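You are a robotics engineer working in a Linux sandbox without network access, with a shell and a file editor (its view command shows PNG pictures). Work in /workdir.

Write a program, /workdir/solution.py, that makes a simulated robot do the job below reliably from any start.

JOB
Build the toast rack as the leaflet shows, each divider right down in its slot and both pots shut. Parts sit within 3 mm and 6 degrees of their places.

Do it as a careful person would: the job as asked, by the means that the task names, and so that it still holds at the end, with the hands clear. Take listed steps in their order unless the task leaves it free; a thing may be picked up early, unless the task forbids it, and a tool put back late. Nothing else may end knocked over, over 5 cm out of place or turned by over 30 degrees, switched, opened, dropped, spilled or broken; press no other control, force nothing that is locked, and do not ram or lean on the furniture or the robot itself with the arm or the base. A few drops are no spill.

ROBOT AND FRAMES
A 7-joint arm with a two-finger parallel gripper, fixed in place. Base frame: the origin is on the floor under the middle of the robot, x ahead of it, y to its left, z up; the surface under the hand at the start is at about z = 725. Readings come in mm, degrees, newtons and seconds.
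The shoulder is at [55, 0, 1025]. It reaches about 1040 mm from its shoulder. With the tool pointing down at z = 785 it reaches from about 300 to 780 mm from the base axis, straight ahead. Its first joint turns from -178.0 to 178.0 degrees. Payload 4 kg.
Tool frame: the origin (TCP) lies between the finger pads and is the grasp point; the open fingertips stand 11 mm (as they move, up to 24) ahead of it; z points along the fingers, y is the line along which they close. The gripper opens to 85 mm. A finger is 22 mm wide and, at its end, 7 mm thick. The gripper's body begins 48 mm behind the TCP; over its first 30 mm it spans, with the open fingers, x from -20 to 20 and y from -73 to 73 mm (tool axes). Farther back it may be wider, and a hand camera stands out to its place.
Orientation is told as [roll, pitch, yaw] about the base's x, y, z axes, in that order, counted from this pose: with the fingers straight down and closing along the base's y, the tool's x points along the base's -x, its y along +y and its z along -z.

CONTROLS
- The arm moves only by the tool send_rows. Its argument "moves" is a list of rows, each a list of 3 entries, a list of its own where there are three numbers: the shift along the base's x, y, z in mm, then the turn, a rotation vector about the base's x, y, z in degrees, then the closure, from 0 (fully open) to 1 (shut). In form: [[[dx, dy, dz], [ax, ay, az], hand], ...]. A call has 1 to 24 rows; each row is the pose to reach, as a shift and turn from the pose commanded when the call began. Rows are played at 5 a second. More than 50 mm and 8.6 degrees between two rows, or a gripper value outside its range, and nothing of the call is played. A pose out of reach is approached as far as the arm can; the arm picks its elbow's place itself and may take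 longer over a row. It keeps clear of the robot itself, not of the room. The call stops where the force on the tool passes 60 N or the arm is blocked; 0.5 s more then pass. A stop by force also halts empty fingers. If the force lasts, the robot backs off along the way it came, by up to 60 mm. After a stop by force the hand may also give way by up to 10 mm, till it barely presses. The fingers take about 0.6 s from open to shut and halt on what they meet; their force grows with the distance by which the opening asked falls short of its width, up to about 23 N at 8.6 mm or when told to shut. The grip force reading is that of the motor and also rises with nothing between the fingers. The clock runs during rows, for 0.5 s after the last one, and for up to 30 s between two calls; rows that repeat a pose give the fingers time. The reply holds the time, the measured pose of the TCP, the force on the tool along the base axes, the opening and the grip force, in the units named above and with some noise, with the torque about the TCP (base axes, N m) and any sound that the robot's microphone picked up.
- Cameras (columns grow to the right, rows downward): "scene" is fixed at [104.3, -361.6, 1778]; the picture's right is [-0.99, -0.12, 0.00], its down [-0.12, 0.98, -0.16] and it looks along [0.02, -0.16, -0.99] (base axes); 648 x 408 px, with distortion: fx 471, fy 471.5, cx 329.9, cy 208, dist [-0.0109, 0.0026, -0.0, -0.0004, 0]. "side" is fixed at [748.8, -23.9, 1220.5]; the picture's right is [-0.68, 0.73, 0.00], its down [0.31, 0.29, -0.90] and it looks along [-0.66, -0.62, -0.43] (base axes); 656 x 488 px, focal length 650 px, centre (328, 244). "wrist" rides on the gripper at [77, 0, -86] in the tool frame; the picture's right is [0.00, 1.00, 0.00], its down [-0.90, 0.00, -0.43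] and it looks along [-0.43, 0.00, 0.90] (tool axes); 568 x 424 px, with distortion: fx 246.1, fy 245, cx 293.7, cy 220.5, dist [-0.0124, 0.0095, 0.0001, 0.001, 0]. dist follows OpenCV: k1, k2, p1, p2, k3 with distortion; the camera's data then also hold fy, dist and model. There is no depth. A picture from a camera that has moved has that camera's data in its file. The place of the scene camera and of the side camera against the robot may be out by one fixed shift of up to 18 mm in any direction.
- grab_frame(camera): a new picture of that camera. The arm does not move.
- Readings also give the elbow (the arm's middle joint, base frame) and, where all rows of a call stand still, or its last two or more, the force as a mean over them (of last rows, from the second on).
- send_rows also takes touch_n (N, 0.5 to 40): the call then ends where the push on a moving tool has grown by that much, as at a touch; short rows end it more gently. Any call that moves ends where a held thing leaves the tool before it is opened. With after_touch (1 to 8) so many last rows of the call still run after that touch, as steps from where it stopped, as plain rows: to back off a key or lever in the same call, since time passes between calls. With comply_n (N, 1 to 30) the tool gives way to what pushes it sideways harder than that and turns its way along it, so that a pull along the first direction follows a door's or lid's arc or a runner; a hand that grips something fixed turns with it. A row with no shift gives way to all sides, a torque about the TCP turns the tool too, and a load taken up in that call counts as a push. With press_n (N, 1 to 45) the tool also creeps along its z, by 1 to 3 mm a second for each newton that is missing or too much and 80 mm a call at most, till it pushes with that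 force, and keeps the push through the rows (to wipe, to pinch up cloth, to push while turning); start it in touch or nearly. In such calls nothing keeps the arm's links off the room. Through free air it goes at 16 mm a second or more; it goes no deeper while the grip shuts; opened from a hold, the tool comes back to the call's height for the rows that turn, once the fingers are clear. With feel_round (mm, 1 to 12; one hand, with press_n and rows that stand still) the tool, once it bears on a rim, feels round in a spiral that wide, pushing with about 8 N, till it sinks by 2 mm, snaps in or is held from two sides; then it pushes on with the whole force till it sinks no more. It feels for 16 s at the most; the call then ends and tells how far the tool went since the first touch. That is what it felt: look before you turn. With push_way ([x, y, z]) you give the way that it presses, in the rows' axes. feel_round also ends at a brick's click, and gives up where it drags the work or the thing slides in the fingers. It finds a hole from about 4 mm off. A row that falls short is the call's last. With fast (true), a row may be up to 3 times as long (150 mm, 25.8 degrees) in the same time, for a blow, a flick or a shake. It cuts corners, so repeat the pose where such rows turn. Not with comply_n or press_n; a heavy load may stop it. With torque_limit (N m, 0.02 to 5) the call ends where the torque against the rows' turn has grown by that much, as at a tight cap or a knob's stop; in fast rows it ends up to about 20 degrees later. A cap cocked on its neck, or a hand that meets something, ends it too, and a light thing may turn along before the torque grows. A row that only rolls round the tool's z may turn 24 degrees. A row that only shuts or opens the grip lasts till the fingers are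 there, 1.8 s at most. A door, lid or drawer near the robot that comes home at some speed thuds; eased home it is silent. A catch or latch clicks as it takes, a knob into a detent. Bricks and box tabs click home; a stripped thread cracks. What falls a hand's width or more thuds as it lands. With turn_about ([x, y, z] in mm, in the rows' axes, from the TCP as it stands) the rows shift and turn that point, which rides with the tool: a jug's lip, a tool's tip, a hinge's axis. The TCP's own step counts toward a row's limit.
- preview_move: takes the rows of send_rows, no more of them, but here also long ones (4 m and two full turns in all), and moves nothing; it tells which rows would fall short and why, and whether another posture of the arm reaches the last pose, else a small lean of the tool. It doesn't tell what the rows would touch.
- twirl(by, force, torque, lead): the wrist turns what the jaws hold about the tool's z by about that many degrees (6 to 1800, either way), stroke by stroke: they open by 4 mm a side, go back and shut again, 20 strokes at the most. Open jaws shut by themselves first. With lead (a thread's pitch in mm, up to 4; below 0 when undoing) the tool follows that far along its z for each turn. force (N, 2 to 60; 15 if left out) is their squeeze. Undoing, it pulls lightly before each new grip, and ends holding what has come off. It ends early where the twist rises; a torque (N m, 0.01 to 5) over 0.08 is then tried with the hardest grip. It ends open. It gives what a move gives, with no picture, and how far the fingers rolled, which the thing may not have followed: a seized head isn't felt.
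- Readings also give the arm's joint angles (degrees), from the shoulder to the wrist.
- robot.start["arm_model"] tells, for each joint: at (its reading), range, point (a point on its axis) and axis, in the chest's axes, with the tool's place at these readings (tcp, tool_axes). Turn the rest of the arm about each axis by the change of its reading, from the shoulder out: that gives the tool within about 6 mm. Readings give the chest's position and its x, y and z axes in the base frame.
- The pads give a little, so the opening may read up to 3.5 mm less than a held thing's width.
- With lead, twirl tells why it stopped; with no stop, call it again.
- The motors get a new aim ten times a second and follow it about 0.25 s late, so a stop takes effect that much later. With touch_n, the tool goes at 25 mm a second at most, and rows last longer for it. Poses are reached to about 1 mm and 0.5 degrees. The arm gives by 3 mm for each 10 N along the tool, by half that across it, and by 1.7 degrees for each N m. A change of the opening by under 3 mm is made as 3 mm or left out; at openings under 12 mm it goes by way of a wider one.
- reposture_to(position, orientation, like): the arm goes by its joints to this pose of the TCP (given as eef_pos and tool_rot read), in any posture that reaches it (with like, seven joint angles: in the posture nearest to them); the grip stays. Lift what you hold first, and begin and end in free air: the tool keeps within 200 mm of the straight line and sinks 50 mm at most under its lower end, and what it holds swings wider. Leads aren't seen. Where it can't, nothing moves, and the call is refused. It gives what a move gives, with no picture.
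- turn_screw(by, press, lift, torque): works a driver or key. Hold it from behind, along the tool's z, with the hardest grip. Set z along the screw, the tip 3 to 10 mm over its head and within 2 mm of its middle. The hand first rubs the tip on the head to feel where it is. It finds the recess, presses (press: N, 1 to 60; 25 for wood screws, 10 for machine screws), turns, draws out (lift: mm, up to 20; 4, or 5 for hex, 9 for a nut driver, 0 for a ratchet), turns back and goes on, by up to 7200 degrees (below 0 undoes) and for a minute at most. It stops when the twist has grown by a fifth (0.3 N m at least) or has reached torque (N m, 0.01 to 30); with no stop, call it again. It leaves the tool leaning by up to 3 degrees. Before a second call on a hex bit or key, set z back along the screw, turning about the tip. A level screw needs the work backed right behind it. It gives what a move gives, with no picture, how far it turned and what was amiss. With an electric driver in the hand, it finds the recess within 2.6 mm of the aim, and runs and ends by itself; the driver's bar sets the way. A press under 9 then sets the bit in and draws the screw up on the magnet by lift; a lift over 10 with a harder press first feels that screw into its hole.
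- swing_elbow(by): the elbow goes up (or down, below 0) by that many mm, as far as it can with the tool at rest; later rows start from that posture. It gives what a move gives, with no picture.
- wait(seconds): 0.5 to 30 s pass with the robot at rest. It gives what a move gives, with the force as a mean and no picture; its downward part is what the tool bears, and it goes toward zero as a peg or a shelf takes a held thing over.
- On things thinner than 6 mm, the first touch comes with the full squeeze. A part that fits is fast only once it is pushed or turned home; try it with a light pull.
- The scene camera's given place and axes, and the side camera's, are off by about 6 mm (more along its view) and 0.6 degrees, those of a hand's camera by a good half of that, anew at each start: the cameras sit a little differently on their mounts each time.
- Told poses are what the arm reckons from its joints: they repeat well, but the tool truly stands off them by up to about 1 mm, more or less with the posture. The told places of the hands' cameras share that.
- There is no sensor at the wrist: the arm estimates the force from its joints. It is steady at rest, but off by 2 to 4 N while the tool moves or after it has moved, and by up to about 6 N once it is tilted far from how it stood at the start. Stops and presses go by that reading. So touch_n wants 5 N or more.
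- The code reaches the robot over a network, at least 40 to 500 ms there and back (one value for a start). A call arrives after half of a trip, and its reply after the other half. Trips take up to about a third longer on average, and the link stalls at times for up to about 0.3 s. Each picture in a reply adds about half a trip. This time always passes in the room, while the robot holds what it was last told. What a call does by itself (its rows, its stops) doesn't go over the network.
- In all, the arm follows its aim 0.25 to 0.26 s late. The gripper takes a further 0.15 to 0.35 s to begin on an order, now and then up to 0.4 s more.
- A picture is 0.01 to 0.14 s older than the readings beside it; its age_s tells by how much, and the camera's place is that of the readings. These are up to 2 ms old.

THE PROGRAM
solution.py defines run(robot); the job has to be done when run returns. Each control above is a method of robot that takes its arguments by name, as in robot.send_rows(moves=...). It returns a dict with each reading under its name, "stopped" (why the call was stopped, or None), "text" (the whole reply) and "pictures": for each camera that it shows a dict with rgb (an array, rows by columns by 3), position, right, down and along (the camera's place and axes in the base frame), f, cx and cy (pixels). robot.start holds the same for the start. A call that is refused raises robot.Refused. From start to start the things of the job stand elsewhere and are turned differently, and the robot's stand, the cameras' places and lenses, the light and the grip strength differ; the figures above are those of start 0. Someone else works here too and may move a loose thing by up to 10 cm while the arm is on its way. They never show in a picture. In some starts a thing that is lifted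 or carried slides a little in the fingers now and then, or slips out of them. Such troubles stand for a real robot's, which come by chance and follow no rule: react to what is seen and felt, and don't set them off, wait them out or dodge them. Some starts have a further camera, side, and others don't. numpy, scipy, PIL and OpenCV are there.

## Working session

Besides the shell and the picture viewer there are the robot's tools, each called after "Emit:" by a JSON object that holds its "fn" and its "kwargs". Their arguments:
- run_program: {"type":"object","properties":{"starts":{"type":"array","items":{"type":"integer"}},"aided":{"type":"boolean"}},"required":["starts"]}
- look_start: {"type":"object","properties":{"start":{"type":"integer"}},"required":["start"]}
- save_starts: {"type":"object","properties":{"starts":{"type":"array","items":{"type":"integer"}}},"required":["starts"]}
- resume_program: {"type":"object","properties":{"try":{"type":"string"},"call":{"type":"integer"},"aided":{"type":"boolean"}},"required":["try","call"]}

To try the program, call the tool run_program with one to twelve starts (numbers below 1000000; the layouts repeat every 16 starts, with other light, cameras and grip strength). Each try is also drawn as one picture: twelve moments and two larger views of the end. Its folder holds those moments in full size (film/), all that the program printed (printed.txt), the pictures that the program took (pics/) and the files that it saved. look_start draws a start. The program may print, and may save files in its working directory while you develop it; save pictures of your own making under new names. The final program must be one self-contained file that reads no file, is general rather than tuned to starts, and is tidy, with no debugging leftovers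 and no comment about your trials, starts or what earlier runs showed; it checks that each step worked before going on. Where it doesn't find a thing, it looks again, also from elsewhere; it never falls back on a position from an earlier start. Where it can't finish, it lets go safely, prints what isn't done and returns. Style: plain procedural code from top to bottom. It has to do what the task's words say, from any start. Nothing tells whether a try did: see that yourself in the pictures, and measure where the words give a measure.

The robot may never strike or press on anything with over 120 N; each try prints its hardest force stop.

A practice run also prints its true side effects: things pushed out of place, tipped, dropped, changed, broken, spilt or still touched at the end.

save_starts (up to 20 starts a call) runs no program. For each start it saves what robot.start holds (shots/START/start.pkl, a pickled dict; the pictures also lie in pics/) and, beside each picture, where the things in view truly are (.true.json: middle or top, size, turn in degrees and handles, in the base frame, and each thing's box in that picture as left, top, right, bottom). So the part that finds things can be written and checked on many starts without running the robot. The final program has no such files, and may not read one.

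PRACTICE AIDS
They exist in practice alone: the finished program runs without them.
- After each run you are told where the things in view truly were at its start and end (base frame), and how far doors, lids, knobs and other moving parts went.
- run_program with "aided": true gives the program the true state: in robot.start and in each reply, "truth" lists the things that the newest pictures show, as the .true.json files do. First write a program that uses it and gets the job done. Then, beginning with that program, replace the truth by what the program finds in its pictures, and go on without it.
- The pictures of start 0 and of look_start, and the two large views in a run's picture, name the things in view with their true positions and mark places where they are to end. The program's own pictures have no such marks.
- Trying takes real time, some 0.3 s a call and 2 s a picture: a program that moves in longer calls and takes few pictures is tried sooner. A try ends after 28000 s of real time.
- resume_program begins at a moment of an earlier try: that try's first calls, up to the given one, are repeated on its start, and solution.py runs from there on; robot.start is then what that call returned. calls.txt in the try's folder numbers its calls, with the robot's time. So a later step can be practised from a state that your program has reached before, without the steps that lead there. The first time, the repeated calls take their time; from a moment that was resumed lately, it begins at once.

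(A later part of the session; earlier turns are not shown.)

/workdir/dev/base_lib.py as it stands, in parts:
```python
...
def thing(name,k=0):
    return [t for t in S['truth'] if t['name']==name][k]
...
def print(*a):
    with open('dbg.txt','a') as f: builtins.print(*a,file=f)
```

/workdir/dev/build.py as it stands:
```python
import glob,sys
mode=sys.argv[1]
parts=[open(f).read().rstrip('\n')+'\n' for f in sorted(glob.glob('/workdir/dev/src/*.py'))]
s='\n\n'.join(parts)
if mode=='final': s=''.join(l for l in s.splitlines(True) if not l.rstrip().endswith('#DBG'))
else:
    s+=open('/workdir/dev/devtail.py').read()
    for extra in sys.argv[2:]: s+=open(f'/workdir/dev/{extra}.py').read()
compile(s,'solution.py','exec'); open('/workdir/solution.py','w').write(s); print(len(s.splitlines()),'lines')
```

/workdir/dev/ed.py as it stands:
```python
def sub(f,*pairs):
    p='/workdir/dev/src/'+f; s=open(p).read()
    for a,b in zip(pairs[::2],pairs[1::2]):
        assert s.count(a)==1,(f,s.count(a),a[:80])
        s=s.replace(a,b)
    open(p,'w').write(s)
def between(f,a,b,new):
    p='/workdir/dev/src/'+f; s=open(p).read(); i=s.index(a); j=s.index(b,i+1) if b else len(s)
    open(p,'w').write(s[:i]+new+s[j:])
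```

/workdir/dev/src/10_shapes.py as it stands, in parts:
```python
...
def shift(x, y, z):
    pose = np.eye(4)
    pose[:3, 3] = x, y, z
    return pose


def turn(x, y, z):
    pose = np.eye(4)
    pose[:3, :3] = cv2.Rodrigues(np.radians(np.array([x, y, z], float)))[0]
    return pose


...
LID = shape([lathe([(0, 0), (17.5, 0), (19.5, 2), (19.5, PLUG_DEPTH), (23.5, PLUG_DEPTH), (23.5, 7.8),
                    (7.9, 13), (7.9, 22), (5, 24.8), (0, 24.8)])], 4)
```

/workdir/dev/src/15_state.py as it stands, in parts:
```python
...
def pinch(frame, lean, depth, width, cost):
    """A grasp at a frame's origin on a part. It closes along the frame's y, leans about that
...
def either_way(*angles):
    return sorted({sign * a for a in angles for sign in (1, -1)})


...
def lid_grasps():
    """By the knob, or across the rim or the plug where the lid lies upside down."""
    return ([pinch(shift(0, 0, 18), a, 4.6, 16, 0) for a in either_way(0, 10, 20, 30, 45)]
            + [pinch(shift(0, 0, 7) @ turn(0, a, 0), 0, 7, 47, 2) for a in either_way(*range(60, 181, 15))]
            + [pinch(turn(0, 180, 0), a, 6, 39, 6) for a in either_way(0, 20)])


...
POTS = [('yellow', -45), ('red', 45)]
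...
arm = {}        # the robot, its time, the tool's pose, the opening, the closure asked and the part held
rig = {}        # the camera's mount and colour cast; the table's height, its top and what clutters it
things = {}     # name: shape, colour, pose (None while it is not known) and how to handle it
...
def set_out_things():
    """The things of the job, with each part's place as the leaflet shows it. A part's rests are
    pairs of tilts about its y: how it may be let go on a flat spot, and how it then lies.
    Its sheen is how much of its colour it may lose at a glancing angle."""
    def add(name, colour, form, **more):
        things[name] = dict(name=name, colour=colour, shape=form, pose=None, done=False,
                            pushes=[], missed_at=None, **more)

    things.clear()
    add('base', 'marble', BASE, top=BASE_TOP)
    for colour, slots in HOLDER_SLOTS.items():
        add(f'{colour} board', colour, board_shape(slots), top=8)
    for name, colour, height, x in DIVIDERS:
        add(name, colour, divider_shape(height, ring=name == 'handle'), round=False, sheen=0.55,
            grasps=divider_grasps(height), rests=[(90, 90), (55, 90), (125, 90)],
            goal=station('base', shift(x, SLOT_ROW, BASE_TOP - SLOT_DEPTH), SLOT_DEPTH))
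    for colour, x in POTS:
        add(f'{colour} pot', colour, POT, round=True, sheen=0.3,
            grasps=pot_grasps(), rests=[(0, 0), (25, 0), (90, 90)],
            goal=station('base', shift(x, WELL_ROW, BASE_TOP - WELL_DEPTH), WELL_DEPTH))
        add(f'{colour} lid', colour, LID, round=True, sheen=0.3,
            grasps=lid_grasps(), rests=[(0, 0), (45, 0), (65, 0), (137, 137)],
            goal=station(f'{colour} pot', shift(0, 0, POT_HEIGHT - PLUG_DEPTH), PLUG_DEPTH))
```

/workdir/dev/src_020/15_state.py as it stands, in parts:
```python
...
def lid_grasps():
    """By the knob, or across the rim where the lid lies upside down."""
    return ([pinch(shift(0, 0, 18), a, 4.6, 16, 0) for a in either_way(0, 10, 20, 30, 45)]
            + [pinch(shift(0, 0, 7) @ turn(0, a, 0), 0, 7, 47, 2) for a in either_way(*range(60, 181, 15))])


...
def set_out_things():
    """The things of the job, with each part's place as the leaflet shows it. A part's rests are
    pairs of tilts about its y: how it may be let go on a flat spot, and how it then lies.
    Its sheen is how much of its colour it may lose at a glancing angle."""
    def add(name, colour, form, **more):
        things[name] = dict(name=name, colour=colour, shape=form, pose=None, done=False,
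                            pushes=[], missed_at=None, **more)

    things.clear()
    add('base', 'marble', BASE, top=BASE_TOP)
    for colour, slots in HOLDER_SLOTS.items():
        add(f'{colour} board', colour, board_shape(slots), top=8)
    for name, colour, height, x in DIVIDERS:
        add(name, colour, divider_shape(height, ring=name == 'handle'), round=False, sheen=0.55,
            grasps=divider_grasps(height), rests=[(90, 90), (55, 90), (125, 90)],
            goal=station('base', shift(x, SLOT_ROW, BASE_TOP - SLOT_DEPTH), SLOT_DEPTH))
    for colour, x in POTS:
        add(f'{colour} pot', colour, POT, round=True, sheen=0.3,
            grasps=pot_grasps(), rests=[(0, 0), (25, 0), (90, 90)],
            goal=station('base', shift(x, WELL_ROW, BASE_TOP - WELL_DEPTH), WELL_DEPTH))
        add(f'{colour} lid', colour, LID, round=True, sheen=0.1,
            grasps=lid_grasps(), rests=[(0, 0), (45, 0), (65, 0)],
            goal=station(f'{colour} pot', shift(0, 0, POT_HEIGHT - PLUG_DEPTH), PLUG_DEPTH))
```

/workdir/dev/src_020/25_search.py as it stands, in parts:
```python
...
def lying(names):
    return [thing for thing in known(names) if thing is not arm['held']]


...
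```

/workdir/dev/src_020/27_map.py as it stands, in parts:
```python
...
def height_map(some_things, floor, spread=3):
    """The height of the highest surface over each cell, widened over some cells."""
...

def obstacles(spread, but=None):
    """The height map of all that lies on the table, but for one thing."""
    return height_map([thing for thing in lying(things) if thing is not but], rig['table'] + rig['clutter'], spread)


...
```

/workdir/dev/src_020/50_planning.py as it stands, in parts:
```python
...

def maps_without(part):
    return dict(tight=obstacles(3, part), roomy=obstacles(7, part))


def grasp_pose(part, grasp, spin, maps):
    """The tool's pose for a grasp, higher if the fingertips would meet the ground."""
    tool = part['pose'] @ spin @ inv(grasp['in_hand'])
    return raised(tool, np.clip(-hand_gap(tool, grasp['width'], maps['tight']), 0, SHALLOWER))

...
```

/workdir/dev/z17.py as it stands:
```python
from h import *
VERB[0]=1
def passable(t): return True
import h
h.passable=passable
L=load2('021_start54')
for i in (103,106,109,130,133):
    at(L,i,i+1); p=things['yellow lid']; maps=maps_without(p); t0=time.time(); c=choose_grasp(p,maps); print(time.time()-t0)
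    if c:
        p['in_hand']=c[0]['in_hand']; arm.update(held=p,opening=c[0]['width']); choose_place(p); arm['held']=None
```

```bash
cd /workdir/dev; python sm.py 025 | cut -c1-1200; grep -vE "search" ../runs/025_start54/dbg.txt | grep -vE "divider|handle|board|confirm base" | cut -c1-210 | head -50
```

```text
025_start54 
[-1] -- yellow lid False i.29 i.75 |12:YL i.73 ;16 i.7 ;20 i.73 ;24 i.72 ;28 i.72 ;32 i.75 ;36 i.73 HALT(short) ;40 i.73 ;44 i.75 ;48 i.76 ;52 i.73 |56:RL i.69 |62:YL i.7 ;66 i.73 ;70 i.73 HALT(short) ;74 i.73 ;78 i.69 ;82 i.76 ;86 i.73 ;90 i.73 ;94 i.73 HALT(short) ;98 i.74 ;102 i.71 HALT(drop) SPARE ABANDON0.0 ;107 i.71 |117:RL i.68 |123:YL i.73 ;127 i.74 ;131 i.73 ;135 i.73 ;139 i.72 ;143 i.71 ;147 i.74 ;151 i.71 ;155 i.72 HALT(short) ;159 i.74 ;163 i.73 ;167 i.76 |171:RL i.72 real 2486 cpu 1027
[-1] -- yellow lid False
[8]    inspect yellow lid [-131.2 -851.2  750.2] [-0.3  0.2  1. ] 0.29 <[-255.2 -324.2  -17.8] t18:180>
[11]    inspect yellow lid [ 124.3 -527.   770.8] [ 0.  0. -1.] 0.75 <[0.3 0.  2.8] t179:180>
[11]    grasps yellow lid False 0 []
[11]    grasps yellow lid True 50 [27.9 27.9 28.  28. ]
[11]    grasp 27.9 29 [-19.5   1.  169.4] 59
[12]    confirm yellow lid [0.5 0.3 0.5] [ 0.  -0.2 -0. ] 0.64 <[0.6 0.5 2.2] t179:180>
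[12]    gripped 0.0 39 [0.3 0.2 0.4]
[12] -- yellow lid False
[15]    inspect yellow lid [ 129.9 -531.6  771.1] [ 0. -0. -1.] 0.73 <[-0.1 -0.6  3.1] t177:177>
[15]    grasps yellow lid False 0 []
[15]    grasps yellow lid True 50 [27.8 27.8 27.8 27.8]
[15]    grasp 27.8 27 [ 13.   11.1 212.5] 59
[16]    confirm yellow lid [-0.2 -0.1  0.3] [-0.2 -0.7  0. ] 0.71 <[ 0.1 -0.4  2.8] t176:177>
[16]    gripped 0.0 39 [-0.3 -0.3  0.4]
[16] -- yellow lid False
[19]    inspect yellow lid [ 130.1 -524.5  771.2] [ 0.  0. -1.] 0.7 <[ 0.1 -0.5  3.2] t177:177>
[19]    grasps yellow lid False 0 []
[19]    grasps yellow lid True 52 [29. 29. 29. 29.]
[19]    grasp 29.0 28 [  1.8  -2.1 181.4] 59
[20]    confirm yellow lid [ 0.2 -0.5  0.2] [-0.4 -0.3 -0. ] 0.75 <[ 0. -0.  3.] t177:177>
[20]    gripped 0.0 39 [0.2 0.2 0.5]
[20] -- yellow lid False
[23]    inspect yellow lid [ 133.1 -525.1  771.6] [ 0.1  0.  -1. ] 0.73 <[ 0.1 -0.1  3.6] t176:176>
[23]    grasps yellow lid False 0 []
[23]    grasps yellow lid True 47 [29.8 29.8 29.9 29.9]
[23]    grasp 29.8 27 [  5.7  15.3 248.9] 59
[24]    confirm yellow lid [-0.1  0.3  0.4] [-0.1 -0.3 -0. ] 0.64 <[ 0.1 -0.4  3.2] t175:176>
[24]    gripped 0.0 39 [ 0.2 -0.2 -0.5]
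[24] -- yellow lid False
[27]    inspect yellow lid [ 125.  -525.2  770.8] [ 0.  0. -1.] 0.72 <[ 0.  -0.2  2.8] t179:178>
[27]    grasps yellow lid False 0 []
[27]    grasps yellow lid True 48 [29.9 29.9 30.1 30.2]
[27]    grasp 29.9 29 [-18.6   1.5 167.7] 59
[28]    confirm yellow lid [ 1.  -0.1  0.6] [-0.1  0.1  0. ] 0.67 <[0.  0.8 2.3] t179:178>
[28]    gripped 0.0 39 [-0.  -0.8  0.3]
[28] -- yellow lid False
[31]    inspect yellow lid [ 123.  -530.3  771.1] [-0. -0. -1.] 0.72 <[ 0.  -0.3  3.1] t178:178>
[31]    grasps yellow lid False 0 []
[31]    grasps yellow lid True 50 [31. 31. 31. 31.]
[31]    grasp 31.0 28 [ -1.6   1.4 176.3] 59
[32]    confirm yellow lid [-0.5  0.3  0.1] [-0.3 -0.1  0. ] 0.74 <[0.2 0.2 3. ] t178:178>
[32]    gripped 0.0 39 [ 0.5 -0.3 -0.2]
[32] -- yellow lid False
[35]    inspect yellow lid [ 123.8 -531.6  771. ] [-0. -0. -1.] 0.75 <[-0.2  0.4  3. ] t177:178>
[35]    grasps yellow lid False 0 []
[35]    grasps yellow lid True 52 [31.8 31.8 31.8 31.9]
[35]    grasp 31.8 27 [ 15.9  -7.3 147.8] 59
[36]    confirm yellow lid [ 0.  -0.1  0.4] [-0.5  0.4 -0. ] 0.7 <[-0.2  0.2  2.7] t177:178>
[36]    gripped 0.0 39 [-0.3  0.   0.4]
```

```bash
cd /workdir/dev; export OMP_NUM_THREADS=1 OPENBLAS_NUM_THREADS=1; grep -n "obstacles(" src/*.py | cut -c1-150; python - <<'E'
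from ed import *
sub('15_state.py','''    """By the knob, or across the rim or the plug where the lid lies upside down."""
    return ([pinch(shift(0, 0, 18), a, 4.6, 16, 0) for a in either_way(0, 10, 20, 30, 45)]
            + [pinch(shift(0, 0, 7) @ turn(0, a, 0), 0, 7, 47, 2) for a in either_way(*range(60, 181, 15))]
            + [pinch(turn(0, 180, 0), a, 6, 39, 6) for a in either_way(0, 20)])''','''    """By the knob, or across the rim where the lid lies upside down."""
    return ([pinch(shift(0, 0, 18), a, 4.6, 16, 0) for a in either_way(0, 10, 20, 30, 45)]
            + [pinch(shift(0, 0, 7) @ turn(0, a, 0), 0, 7, 47, 2) for a in either_way(*range(60, 181, 15))])''')
sub('15_state.py',"rests=[(0, 0), (45, 0), (65, 0), (137, 137)]","rests=[(0, 0), (45, 0), (65, 0)]")
sub('27_map.py','''def obstacles(spread, but=None):
    """The height map of all that lies on the table, but for one thing."""
    return height_map([thing for thing in lying(things) if thing is not but], rig['table'] + rig['clutter'], spread)
''','''def obstacles(spread, *but):
    """The height map of all that lies on the table, but for some things."""
    names = set(things) - {thing['name'] for thing in but}
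    return height_map(lying(names), rig['table'] + rig['clutter'], spread)
''')
sub('50_planning.py','''def maps_without(part):
    return dict(tight=obstacles(3, part), roomy=obstacles(7, part))
''','''def maps_without(part):
    """Height maps for handling a part. The fingers may brush the pot on which a lid lies upside down."""
    aside = [part]
    if part['shape'] is LID and part is not arm['held'] and part['pose'][2, 2] < 0:
        aside += [pot for pot in lying(f'{colour} pot' for colour, _ in POTS)
                  if norm((pot['pose'] - part['pose'])[:2, 3]) < 15]
    return dict(tight=obstacles(3, *aside), roomy=obstacles(7, *aside))
''')
E
python z17.py
```

```text
src/27_map.py:29:def obstacles(spread, but=None):
src/30_motion.py:97:    points, heights = np.concatenate(points), np.maximum(obstacles(21), rig['table'] + POT_HEIGHT + 8)
src/40_looking.py:34:    heights, poses = obstacles(21), []
src/50_planning.py:46:    heights, spots = obstacles(3, part), []
src/50_planning.py:65:        heights = obstacles(9, part)
src/50_planning.py:89:    return dict(tight=obstacles(3, part), roomy=obstacles(7, part))
src/50_planning.py:100:    with_part = obstacles(3)
src/50_planning.py:142:    with_part, options = obstacles(3), []
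   grasps yellow lid False 0 []
   grasps yellow lid True 1 [17.39]
   grasp 17.4 22 [ 23.15 -55.58 106.04] 67
28.028834104537964
   place 11.4 purple board [ -0.   -71.24  26.55] [0.   0.91 0.42] [-54.96  -0.51 206.3 ]
   grasps yellow lid False 0 []
   grasps yellow lid True 1 [16.8]
   grasp 16.8 22 [ 22.96 -50.63 107.38] 67
19.057120323181152
   place 11.4 purple board [ -0.   -71.24  26.55] [0.   0.91 0.42] [-54.96  -0.51 206.3 ]
   grasps yellow lid False 0 []
   grasps yellow lid True 1 [16.71]
   grasp 16.7 22 [ 16.03 -52.47 101.68] 67
27.83779525756836
   place 11.4 purple board [ -0.   -71.24  26.55] [0.   0.91 0.42] [-54.96  -0.51 206.3 ]
   grasps yellow lid False 0 []
   grasps yellow lid True 1 [17.45]
   grasp 17.4 22 [ 19.29 -57.46 102.77] 67
22.404343843460083
   place 11.4 purple board [ -0.   -71.24  26.55] [0.   0.91 0.42] [-54.96  -0.51 206.3 ]
   grasps yellow lid False 0 []
   grasps yellow lid True 1 [17.]
   grasp 17.0 22 [ 19.12 -53.95 104.66] 67
17.514349937438965
   place 11.4 purple board [ -0.   -71.24  26.55] [0.   0.91 0.42] [-54.96  -0.51 206.3 ]
```

```bash
cd /workdir/dev; export OMP_NUM_THREADS=1 OPENBLAS_NUM_THREADS=1; python - <<'E'
from ed import *
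sub('15_state.py',"rests=[(0, 0), (45, 0), (65, 0)]","rests=[(0, 0), (45, 0), (65, 0), (137, 137)]")
E
python build.py dev x_state
```

```text
1693 lines
```

Emit:
{"fn": "resume_program", "kwargs": {"try": "021_start54", "call": 450, "aided": true}}

```text
start 54: the program ran to its end; ended at 2039 s after 529 calls; force stops 0; side effects: none; picture: runs/026_start54/film.png
truly, at the start (base frame, mm): toast rack base middle [91.0, -476.0, 735.0], turned -13.0 degrees; brass ring handle middle [-188.0, -655.0, 800.0], turned -179.0 degrees; tall walnut divider middle [400.0, -615.0, 780.0], turned -171.0 degrees; tall walnut divider middle [305.0, -630.0, 780.0], turned -171.0 degrees; medium cherry divider middle [447.0, -607.0, 772.0], turned -171.0 degrees; medium cherry divider middle [-236.0, -655.0, 772.0], turned -179.0 degrees; low maple divider middle [352.0, -622.0, 765.0], turned -171.0 degrees; low maple divider middle [-140.0, -654.0, 765.0], turned -179.0 degrees; yellow butter pot middle [-122.0, -533.0, 751.0], turned 127.0 degrees; yellow pot lid middle [345.0, -394.0, 744.0], turned -77.0 degrees; red jam pot middle [314.0, -523.0, 751.0], turned 60.0 degrees; red pot lid middle [-106.0, -442.0, 745.0], turned -28.0 degrees
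truly, at the end (base frame, mm): toast rack base middle [91.0, -475.0, 735.0], turned -13.0 degrees; brass ring handle middle [99.0, -440.0, 797.0], turned -13.0 degrees; tall walnut divider middle [124.0, -446.0, 777.0], turned -13.0 degrees; tall walnut divider middle [75.0, -435.0, 777.0], turned -13.0 degrees; medium cherry divider middle [148.0, -451.0, 769.0], turned -13.0 degrees; medium cherry divider middle [50.0, -429.0, 769.0], turned -13.0 degrees; low maple divider middle [173.0, -457.0, 762.0], turned -13.0 degrees; low maple divider middle [26.0, -423.0, 762.0], turned 167.0 degrees; yellow butter pot middle [38.0, -506.0, 754.0], turned 140.0 degrees; yellow pot lid middle [38.0, -506.0, 778.0], turned 42.0 degrees; red jam pot middle [126.0, -527.0, 754.0], turned 137.0 degrees; red pot lid middle [126.0, -528.0, 778.0], turned 9.0 degrees; purple prep board middle [-188.0, -585.0, 736.0], turned -179.0 degrees; pink prep board middle [365.0, -549.0, 736.0], turned -171.0 degrees
The toast rack is built.
```

```bash
cd /workdir/dev; python sm.py 026 | cut -c1-1200; grep -vE "search" ../runs/026_start54/dbg.txt | grep -vE "divider|handle|board \[.*\[.*\[.*<|confirm base" | cut -c1-200 | head -90
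```

```text
026_start54 
[-1] -- yellow lid False i.29 i.7 SPARE s s ABANDON46.4 |14:YL i.72 L1.9 |27:RL i.69 L-9.9 L-9.7 L-10.1 L-9.8 L-9.9 L-9.8 L-9.8 L-10.2 ABANDON15.6 ;48 i.29 |72:RP i.13 i.42 i.39 i.5 ;103 i.51 s L5.6>F0.1 HALT(short) |111:RL i.72 L1.3 real 1113 cpu 242
[-1] -- yellow lid False
[5]    confirm pink board [0.3 0.3 0. ] [-0.  0. -0.] 0.88 <[-0.1 -0.6  2.2] t0:0>
[5]    confirm purple board [-0.2  0.2 -0.1] [-0. -0. -0.] 0.82 <[-1.  -0.2  2.2] t0:0>
[8]    inspect yellow lid [-135.2 -846.9  753.7] [0.4 0.  0.9] 0.29 <[-259.2 -319.9  -14.3] t26:180>
[11]    inspect yellow lid [ 124.2 -527.1  770.9] [-0.  0. -1.] 0.7 <[ 0.2 -0.1  2.9] t180:180>
[11]    grasps yellow lid False 0 []
[11]    grasps yellow lid True 71 [18.4 24.  24.  24. ]
[11]    grasp 18.4 22 [ 16.2 -57.8  99.4] 67
[12]    confirm yellow lid [ 0.1 -0.3  1.3] [0.  0.5 0. ] 0.65 <[-0.2  0.1  1.6] t179:180>
[12]    gripped 46.4 47 [-0.2 -0.1  0.3]
[12]    place 11.4 purple board [  5.6 -69.7  26.6] [-0.5  0.8  0.4] [-47.3 -27.9 236.9]
[13]    grip 0.3 0.4 -2 2 [-0.1  0.   0.1] [-0.   0.8  0. ] | [-8.8  0.1 10.5] [-0.2  2.1 -0. ] <[-0.5  1.8  0.8] t64:66> <[  1.4  -1.3 -11.9] t63:66>
[14]    grip 0.3 0.4 -3 1 [-0.1  0.   0. ] [-0.   0.7  0. ] | [-2.9  0.   3.3] [-0.1  1.7  0.1] <[-0.5  1.8  0.7] t65:66> <[ 0.1  0.8 -3.1] t63:66>
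[14]    abandon yellow lid 46.4
[14]    halt 1106.2 stopped in row 22: the force on the tool changed by as much  [-0.6 -0.7 13.8] [1.3, 0.7, -1.1] 
[14] -- yellow lid False
[20]    confirm pink board [0.1 0.1 0.1] [-0.  0. -0.] 0.87 
[20]    confirm purple board [ 0.2 -0.  -0.1] [-0. -0. -0.] 0.83 <[-1.2 -0.1  2.1] t0:0>
[23]    inspect yellow lid [ 308.5 -454.9  747.4] [-0.  0.  1.] 0.72 <[0.5 0.1 2.4] t0:0>
[23]    grasps yellow lid False 197 [0. 0. 0. 0.]
[23]    grasp 0.0 4 [ -0.   -0.  179.6] 36
[24]    confirm yellow lid [-0.3  0.1  0.1] [-0.2 -0.  -0. ] 0.73 <[0.3 0.3 2.5] t0:0>
[24]    gripped 16.0 16 [-0.4  0.1  0.3]
[24]    place 0.0 yellow pot [ 0.   0.  29.5] [0. 0. 1.] [ -0.   -0.  183.8]
[25]    grip 0.8 0.8 43 44 [-0.1  0.  -0.1] [-0.  -0.4  0. ] | [ 0.1  0.  -0.5] [ 0.1 -0.2  0. ] <[ 0.5 -0.   2.1] t0:0> <[ 0.5 -0.3  2.5] t0:0>
[25]    confirm yellow pot [-0.2  0.9  0. ] [-0.  0. -0.] 0.77 <[-0.3  0.9  0.7] t0:0>
[26]    grip 0.78 0.75 35 36 [-0.   0.  -0.2] [0. 0. 0.] | [ 0.4  0.  -1. ] [0.  0.1 0. ] <[0.1 1.  1.4] t1:1> <[0.1 0.5 2.3] t1:1>
[26]    halt 1207.0 stopped in row 8: the force on the tool changed by as much a [ 0.1 -0.2 11.9] [1.6, -0.1, 0.6] 
[26]    lowered 1.9 [ 0.1 -0.2] 16.0
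[27]    home 0.7 45 48 <[-0.5  0.8  0.8] t0:0> <[-0.4 -0.1  2.7] t0:0>
[27] -- red lid False
[30]    inspect red lid [-105.9 -441.6  747.3] [ 0. -0.  1.] 0.69 <[0.1 0.4 2.3] t0:0>
[30]    grasps red lid False 200 [0. 0. 0. 0.]
[30]    grasp 0.0 4 [  0.    0.  183.6] 36
[31]    confirm red lid [ 0.1 -0.5 -0. ] [-0.2  0.   0. ] 0.73 <[0.2 1.  2.3] t0:0>
[31]    gripped 15.6 16 [-0.3 -0.1 -0.4]
[31]    place 0.0 red pot [ 0.   0.  29.5] [0. 0. 1.] [ -0.2  -0.2 185.2]
[32]    grip 0.73 0.79 39 40 [ 0.3 -0.   0.3] [0.1 0.4 0. ] | [0.2 0.1 0.8] [ 0.2  0.1 -0. ] <[-0.6  0.6  2.2] t1:1> <[-0.6  0.8  1.7] t1:1>
[32]    confirm red pot [-0.1 -0.2 -0. ] [ 0. -0.  0.] 0.17 <[-209.4  -28.1   -1.2] t0:90>
[33]    grip 0.71 0.79 33 35 [ 0.2 -0.   0.4] [0.  0.6 0. ] | [-0.3  0.1  1.5] [0.1 0.3 0. ] <[-0.4  0.9  2.5] t0:1> <[-0.6  1.5  1.3] t0:1>
[33]    lowered -9.9 [0.2 0.5] 15.6
[33]    place 0.0 red pot [ 0.   0.  29.5] [0. 0. 1.] [  0.3   0.2 199.8]
[34]    grip 0.72 0.79 40 42 [ 0.3 -0.   0.4] [0.  0.4 0. ] | [-0.1  0.1  1.2] [ 0.1  0.5 -0. ] <[-0.3  0.3  2.7] t0:0> <[-0.5  0.6  1.8] t0:0>
[34]    confirm red pot [ 0.1 -0.1 -0. ] [ 0. -0.  0.] 0.15 <[-209.5  -29.    -0.9] t0:90>
[35]    grip 0.73 0.76 29 30 [0.3 0.  0.3] [0.  0.5 0. ] | [0.2 0.1 1.1] [ 0.1 -0.1  0. ] <[-0.4  0.2  2.8] t1:0> <[-0.6  0.5  2. ] t0:0>
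[35]    lowered -9.7 [-0.5 -0.3] 15.6
[35]    place 0.0 red pot [ 0.   0.  29.5] [0. 0. 1.] [  0.2   0.1 199.6]
[36]    grip 0.72 0.77 36 38 [ 0.3 -0.   0.3] [0.  0.5 0. ] | [0.2 0.1 0.9] [0.2 0.2 0. ] <[-0.2  0.1  3. ] t0:1> <[-0.3  0.3  2.5] t0:1>
[36]    confirm red pot [ 0.1  0.2 -0. ] [-0.  0. -0.] 0.16 <[-209.2  -28.9   -0.8] t0:90>
[37]    grip 0.72 0.77 30 31 [ 0.3 -0.   0.3] [0.  0.5 0. ] | [0.1 0.1 1. ] [ 0.1  0.4 -0. ] <[-0.1  0.2  3. ] t0:1> <[-0.3  0.4  2.4] t0:1>
[37]    lowered -10.1 [-0.1 -0.5] 15.6
[37]    place 0.0 red pot [ 0.   0.  29.5] [0. 0. 1.] [  0.2   0.1 199.6]
[38]    grip 0.72 0.78 40 42 [0.3 0.  0.4] [0.  0.4 0. ] | [0.2 0.1 1. ] [0.2 0.1 0. ] <[0.1 0.3 2.3] t0:1> <[-0.1  0.5  1.7] t1:1>
[38]    confirm red pot [ 0.1 -0.1 -0. ] [ 0. -0.  0.] 0.13 <[-209.3  -28.8   -0.8] t0:90>
[39]    grip 0.71 0.77 31 32 [ 0.3 -0.   0.4] [0.  0.4 0. ] | [-0.1  0.1  1.4] [0.1 0.  0. ] <[-0.1  0.4  2.6] t0:0> <[-0.4  0.8  1.6] t0:0>
[40]    grip 0.74 0.77 32 33 [ 0.3 -0.   0.3] [-0.   0.5  0. ] | [0.  0.1 1.1] [ 0.1  0.5 -0. ] <[ 0.1 -0.1  2.6] t1:1> <[-0.   0.1  1.9] t1:1>
[40]    lowered -9.8 [-0.4 -0.5] 15.6
[40]    place 0.0 red pot [ 0.   0.  29.5] [0. 0. 1.] [  0.2   0.1 199.7]
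[41]    grip 0.72 0.71 37 38 [ 0.3 -0.   0.4] [0.  0.4 0. ] | [0.9 0.1 0.1] [ 0.2 -0.6  0.1] <[-0.7 -0.   2.7] t0:1> <[-0.7 -0.1  2.9] t1:1>
[41]    confirm red pot [ 0.1  0.  -0. ] [ 0. -0.  0.] 0.15 <[-209.5  -29.1   -0.6] t0:90>
[42]    grip 0.7 0.76 29 30 [ 0.3 -0.   0.3] [0.  0.5 0. ] | [0.1 0.  0.9] [ 0.1  0.3 -0. ] <[-0.2  0.   2.2] t1:0> <[-0.3  0.2  1.6] t1:0>
[42]    lowered -9.9 [ 0.  -0.2] 15.6
[42]    place 0.0 red pot [ 0.   0.  29.5] [0. 0. 1.] [  0.2   0.1 199.8]
[43]    grip 0.71 0.79 37 39 [ 0.3 -0.   0.4] [0.  0.4 0. ] | [-0.6  0.   2. ] [ 0.   0.8 -0.1] <[ 0.3 -0.2  2.9] t1:0> <[-0.1  0.5  1.2] t1:0>
[43]    confirm red pot [ 0.  -0.1 -0. ] [ 0. -0.  0.] 0.19 <[-209.5  -29.2   -0.5] t0:90>
[44]    grip 0.72 0.73 30 32 [0.3 0.  0.3] [-0.   0.5  0. ] | [0.  0.  0.7] [ 0.   0.5 -0. ] <[-0.5  0.2  2.9] t0:0> <[-0.6  0.4  2.5] t0:0>
[44]    lowered -9.8 [-0.1 -0.4] 15.6
[44]    place 0.0 red pot [ 0.   0.  29.5] [0. 0. 1.] [  0.2   0.1 199.7]
[45]    grip 0.7 0.78 36 39 [ 0.3 -0.   0.3] [0.  0.5 0. ] | [0.2 0.1 0.9] [0.1 0.3 0. ] <[0.3 0.6 3. ] t0:1> <[0.1 0.8 2.5] t0:1>
[45]    confirm red pot [ 0.1  0.  -0. ] [0. 0. 0.] 0.12 <[-209.4  -29.1   -0.6] t0:90>
[46]    grip 0.74 0.76 30 30 [0.3 0.  0.3] [-0.   0.6  0. ] | [0.2 0.  0.7] [0.  0.3 0. ] <[0.2 0.5 2.5] t1:0> <[0.1 0.7 2.1] t0:0>
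[46]    lowered -9.8 [-0.2 -0.5] 15.6
[46]    place 0.0 red pot [ 0.   0.  29.5] [0. 0. 1.] [  0.2   0.  199.7]
[47]    grip 0.71 0.79 39 42 [ 0.3 -0.   0.3] [0.  0.4 0. ] | [0.1 0.1 1.2] [ 0.1 -0.1  0. ] <[-0.4  0.   2.2] t0:0> <[-0.7  0.4  1.3] t0:0>
[47]    confirm red pot [ 0.1 -0.2 -0. ] [ 0. -0.  0.] 0.12 <[-209.4  -29.3   -0.6] t0:90>
[48]    grip 0.72 0.77 31 32 [ 0.3 -0.   0.4] [-0.   0.5  0. ] | [0.  0.1 1.1] [ 0.1  0.5 -0. ] <[-0.5  0.4  2.5] t1:1> <[-0.6  0.7  1.7] t1:1>
[48]    lowered -10.2 [ 0.3 -0.9] 15.6
[48]    abandon red lid 15.6
[48]    halt 1410.8 stopped in row 14: the force on the tool changed by as much  [ 0.4 -0.4 45.8] [-0.3, -0.4, -0.7] 
[48] -- red lid False
[54]    confirm pink board [0.3 0.2 0.1] [-0.  0. -0.] 0.88 
[54]    confirm purple board [ 0.1 -0.   0.1] [-0. -0. -0.] 0.83 <[-1.3 -0.1  2.2] t0:0>
[60]    confirm pink board [-0.1 -0.  -0.4] [-0. -0.  0.] 0.87 
[60]    confirm purple board [-0.  -0.2  0.1] [-0. -0.  0.] 0.84 <[-1.3  0.1  2.3] t0:0>
[63]    inspect red lid [ 342.1 -498.7  743.5] [-0.4 -0.4  0.9] 0.29 <[  6.1  -3.7 -47.5] t30:0>
[69]    confirm pink board [0.1 0.1 0.2] [-0. -0. -0.] 0.86 
[69]    confirm purple board [ 0.2  0.3 -0.2] [-0. -0.  0.] 0.83 <[-1.5 -0.2  2.1] t0:0>
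[72]    check yellow pot 0.6 [0.5 0.1] <[-0.3  0.4  0.9] t0:0>
[72]    check red pot 0.11 [0.3 0.2] <[-208.8  -28.1   -1.1] t0:90>
[72]    check yellow lid 0.67 [0.6 0.2] <[-0.4 -0.4  1.3] t0:0>
```

```bash
cd /workdir/dev; python - <<'E'
import glob,re,numpy as np
S=[]
for f in sorted(glob.glob('/workdir/runs/01[3-9]*/dbg.txt')+glob.glob('/workdir/runs/02[1-4]*/dbg.txt')):
    prev=''
    for l in open(f):
        m=re.match(r'\[(\d+)\]    confirm (\w+ pot) \[.*?\] \[.*?\] ([\d.]+)',l)
        if m and 'confirm base' in prev and 'grip ' in prev2: S.append((float(m[3]),f.split('/')[-2],m[1],m[2]))
        prev2,prev=prev,l
S.sort(); print(len(S),S[:10]); print(np.percentile([s[0] for s in S],[1,5,50]))
E
```

```text
342 [(0.0, '013_start11', '132', 'red pot'), (0.0, '013_start2', '62', 'yellow pot'), (0.0, '016_start12', '109', 'yellow pot'), (0.0, '016_start2', '188', 'yellow pot'), (0.0, '017_start2', '219', 'yellow pot'), (0.0, '018_start60', '170', 'yellow pot'), (0.0, '018_start63', '95', 'yellow pot'), (0.0, '021_start50', '101', 'yellow pot'), (0.34, '018_start58', '743', 'yellow pot'), (0.35, '014_start13', '124', 'yellow pot')]
[0.   0.48 0.61]
```

```bash
cd /workdir/dev; cp -r src src_027; python build.py final; cp ../solution.py final_027.py; awk 'length>120' ../solution.py | wc -l; grep -nE "DBG|log\(|record\(|check\(|truth|open\(|pickle" ../solution.py; python -m pyflakes ../solution.py 2>&1 | head; grep -n "print(" ../solution.py
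```

```text
1626 lines
0
348:    logs = np.log(rgb + 6)
349:    light = np.log(rgb.mean(2) + 6)
800:    images = [np.log(evidence(view, part) + 0.05) for view in views]
python3.13: No module named pyflakes
1613:        print('Not done: the base and the two boards were not found.')
1626:    print('Not done: ' + ', '.join(undone) + '.' if undone else 'The toast rack is built.')
```

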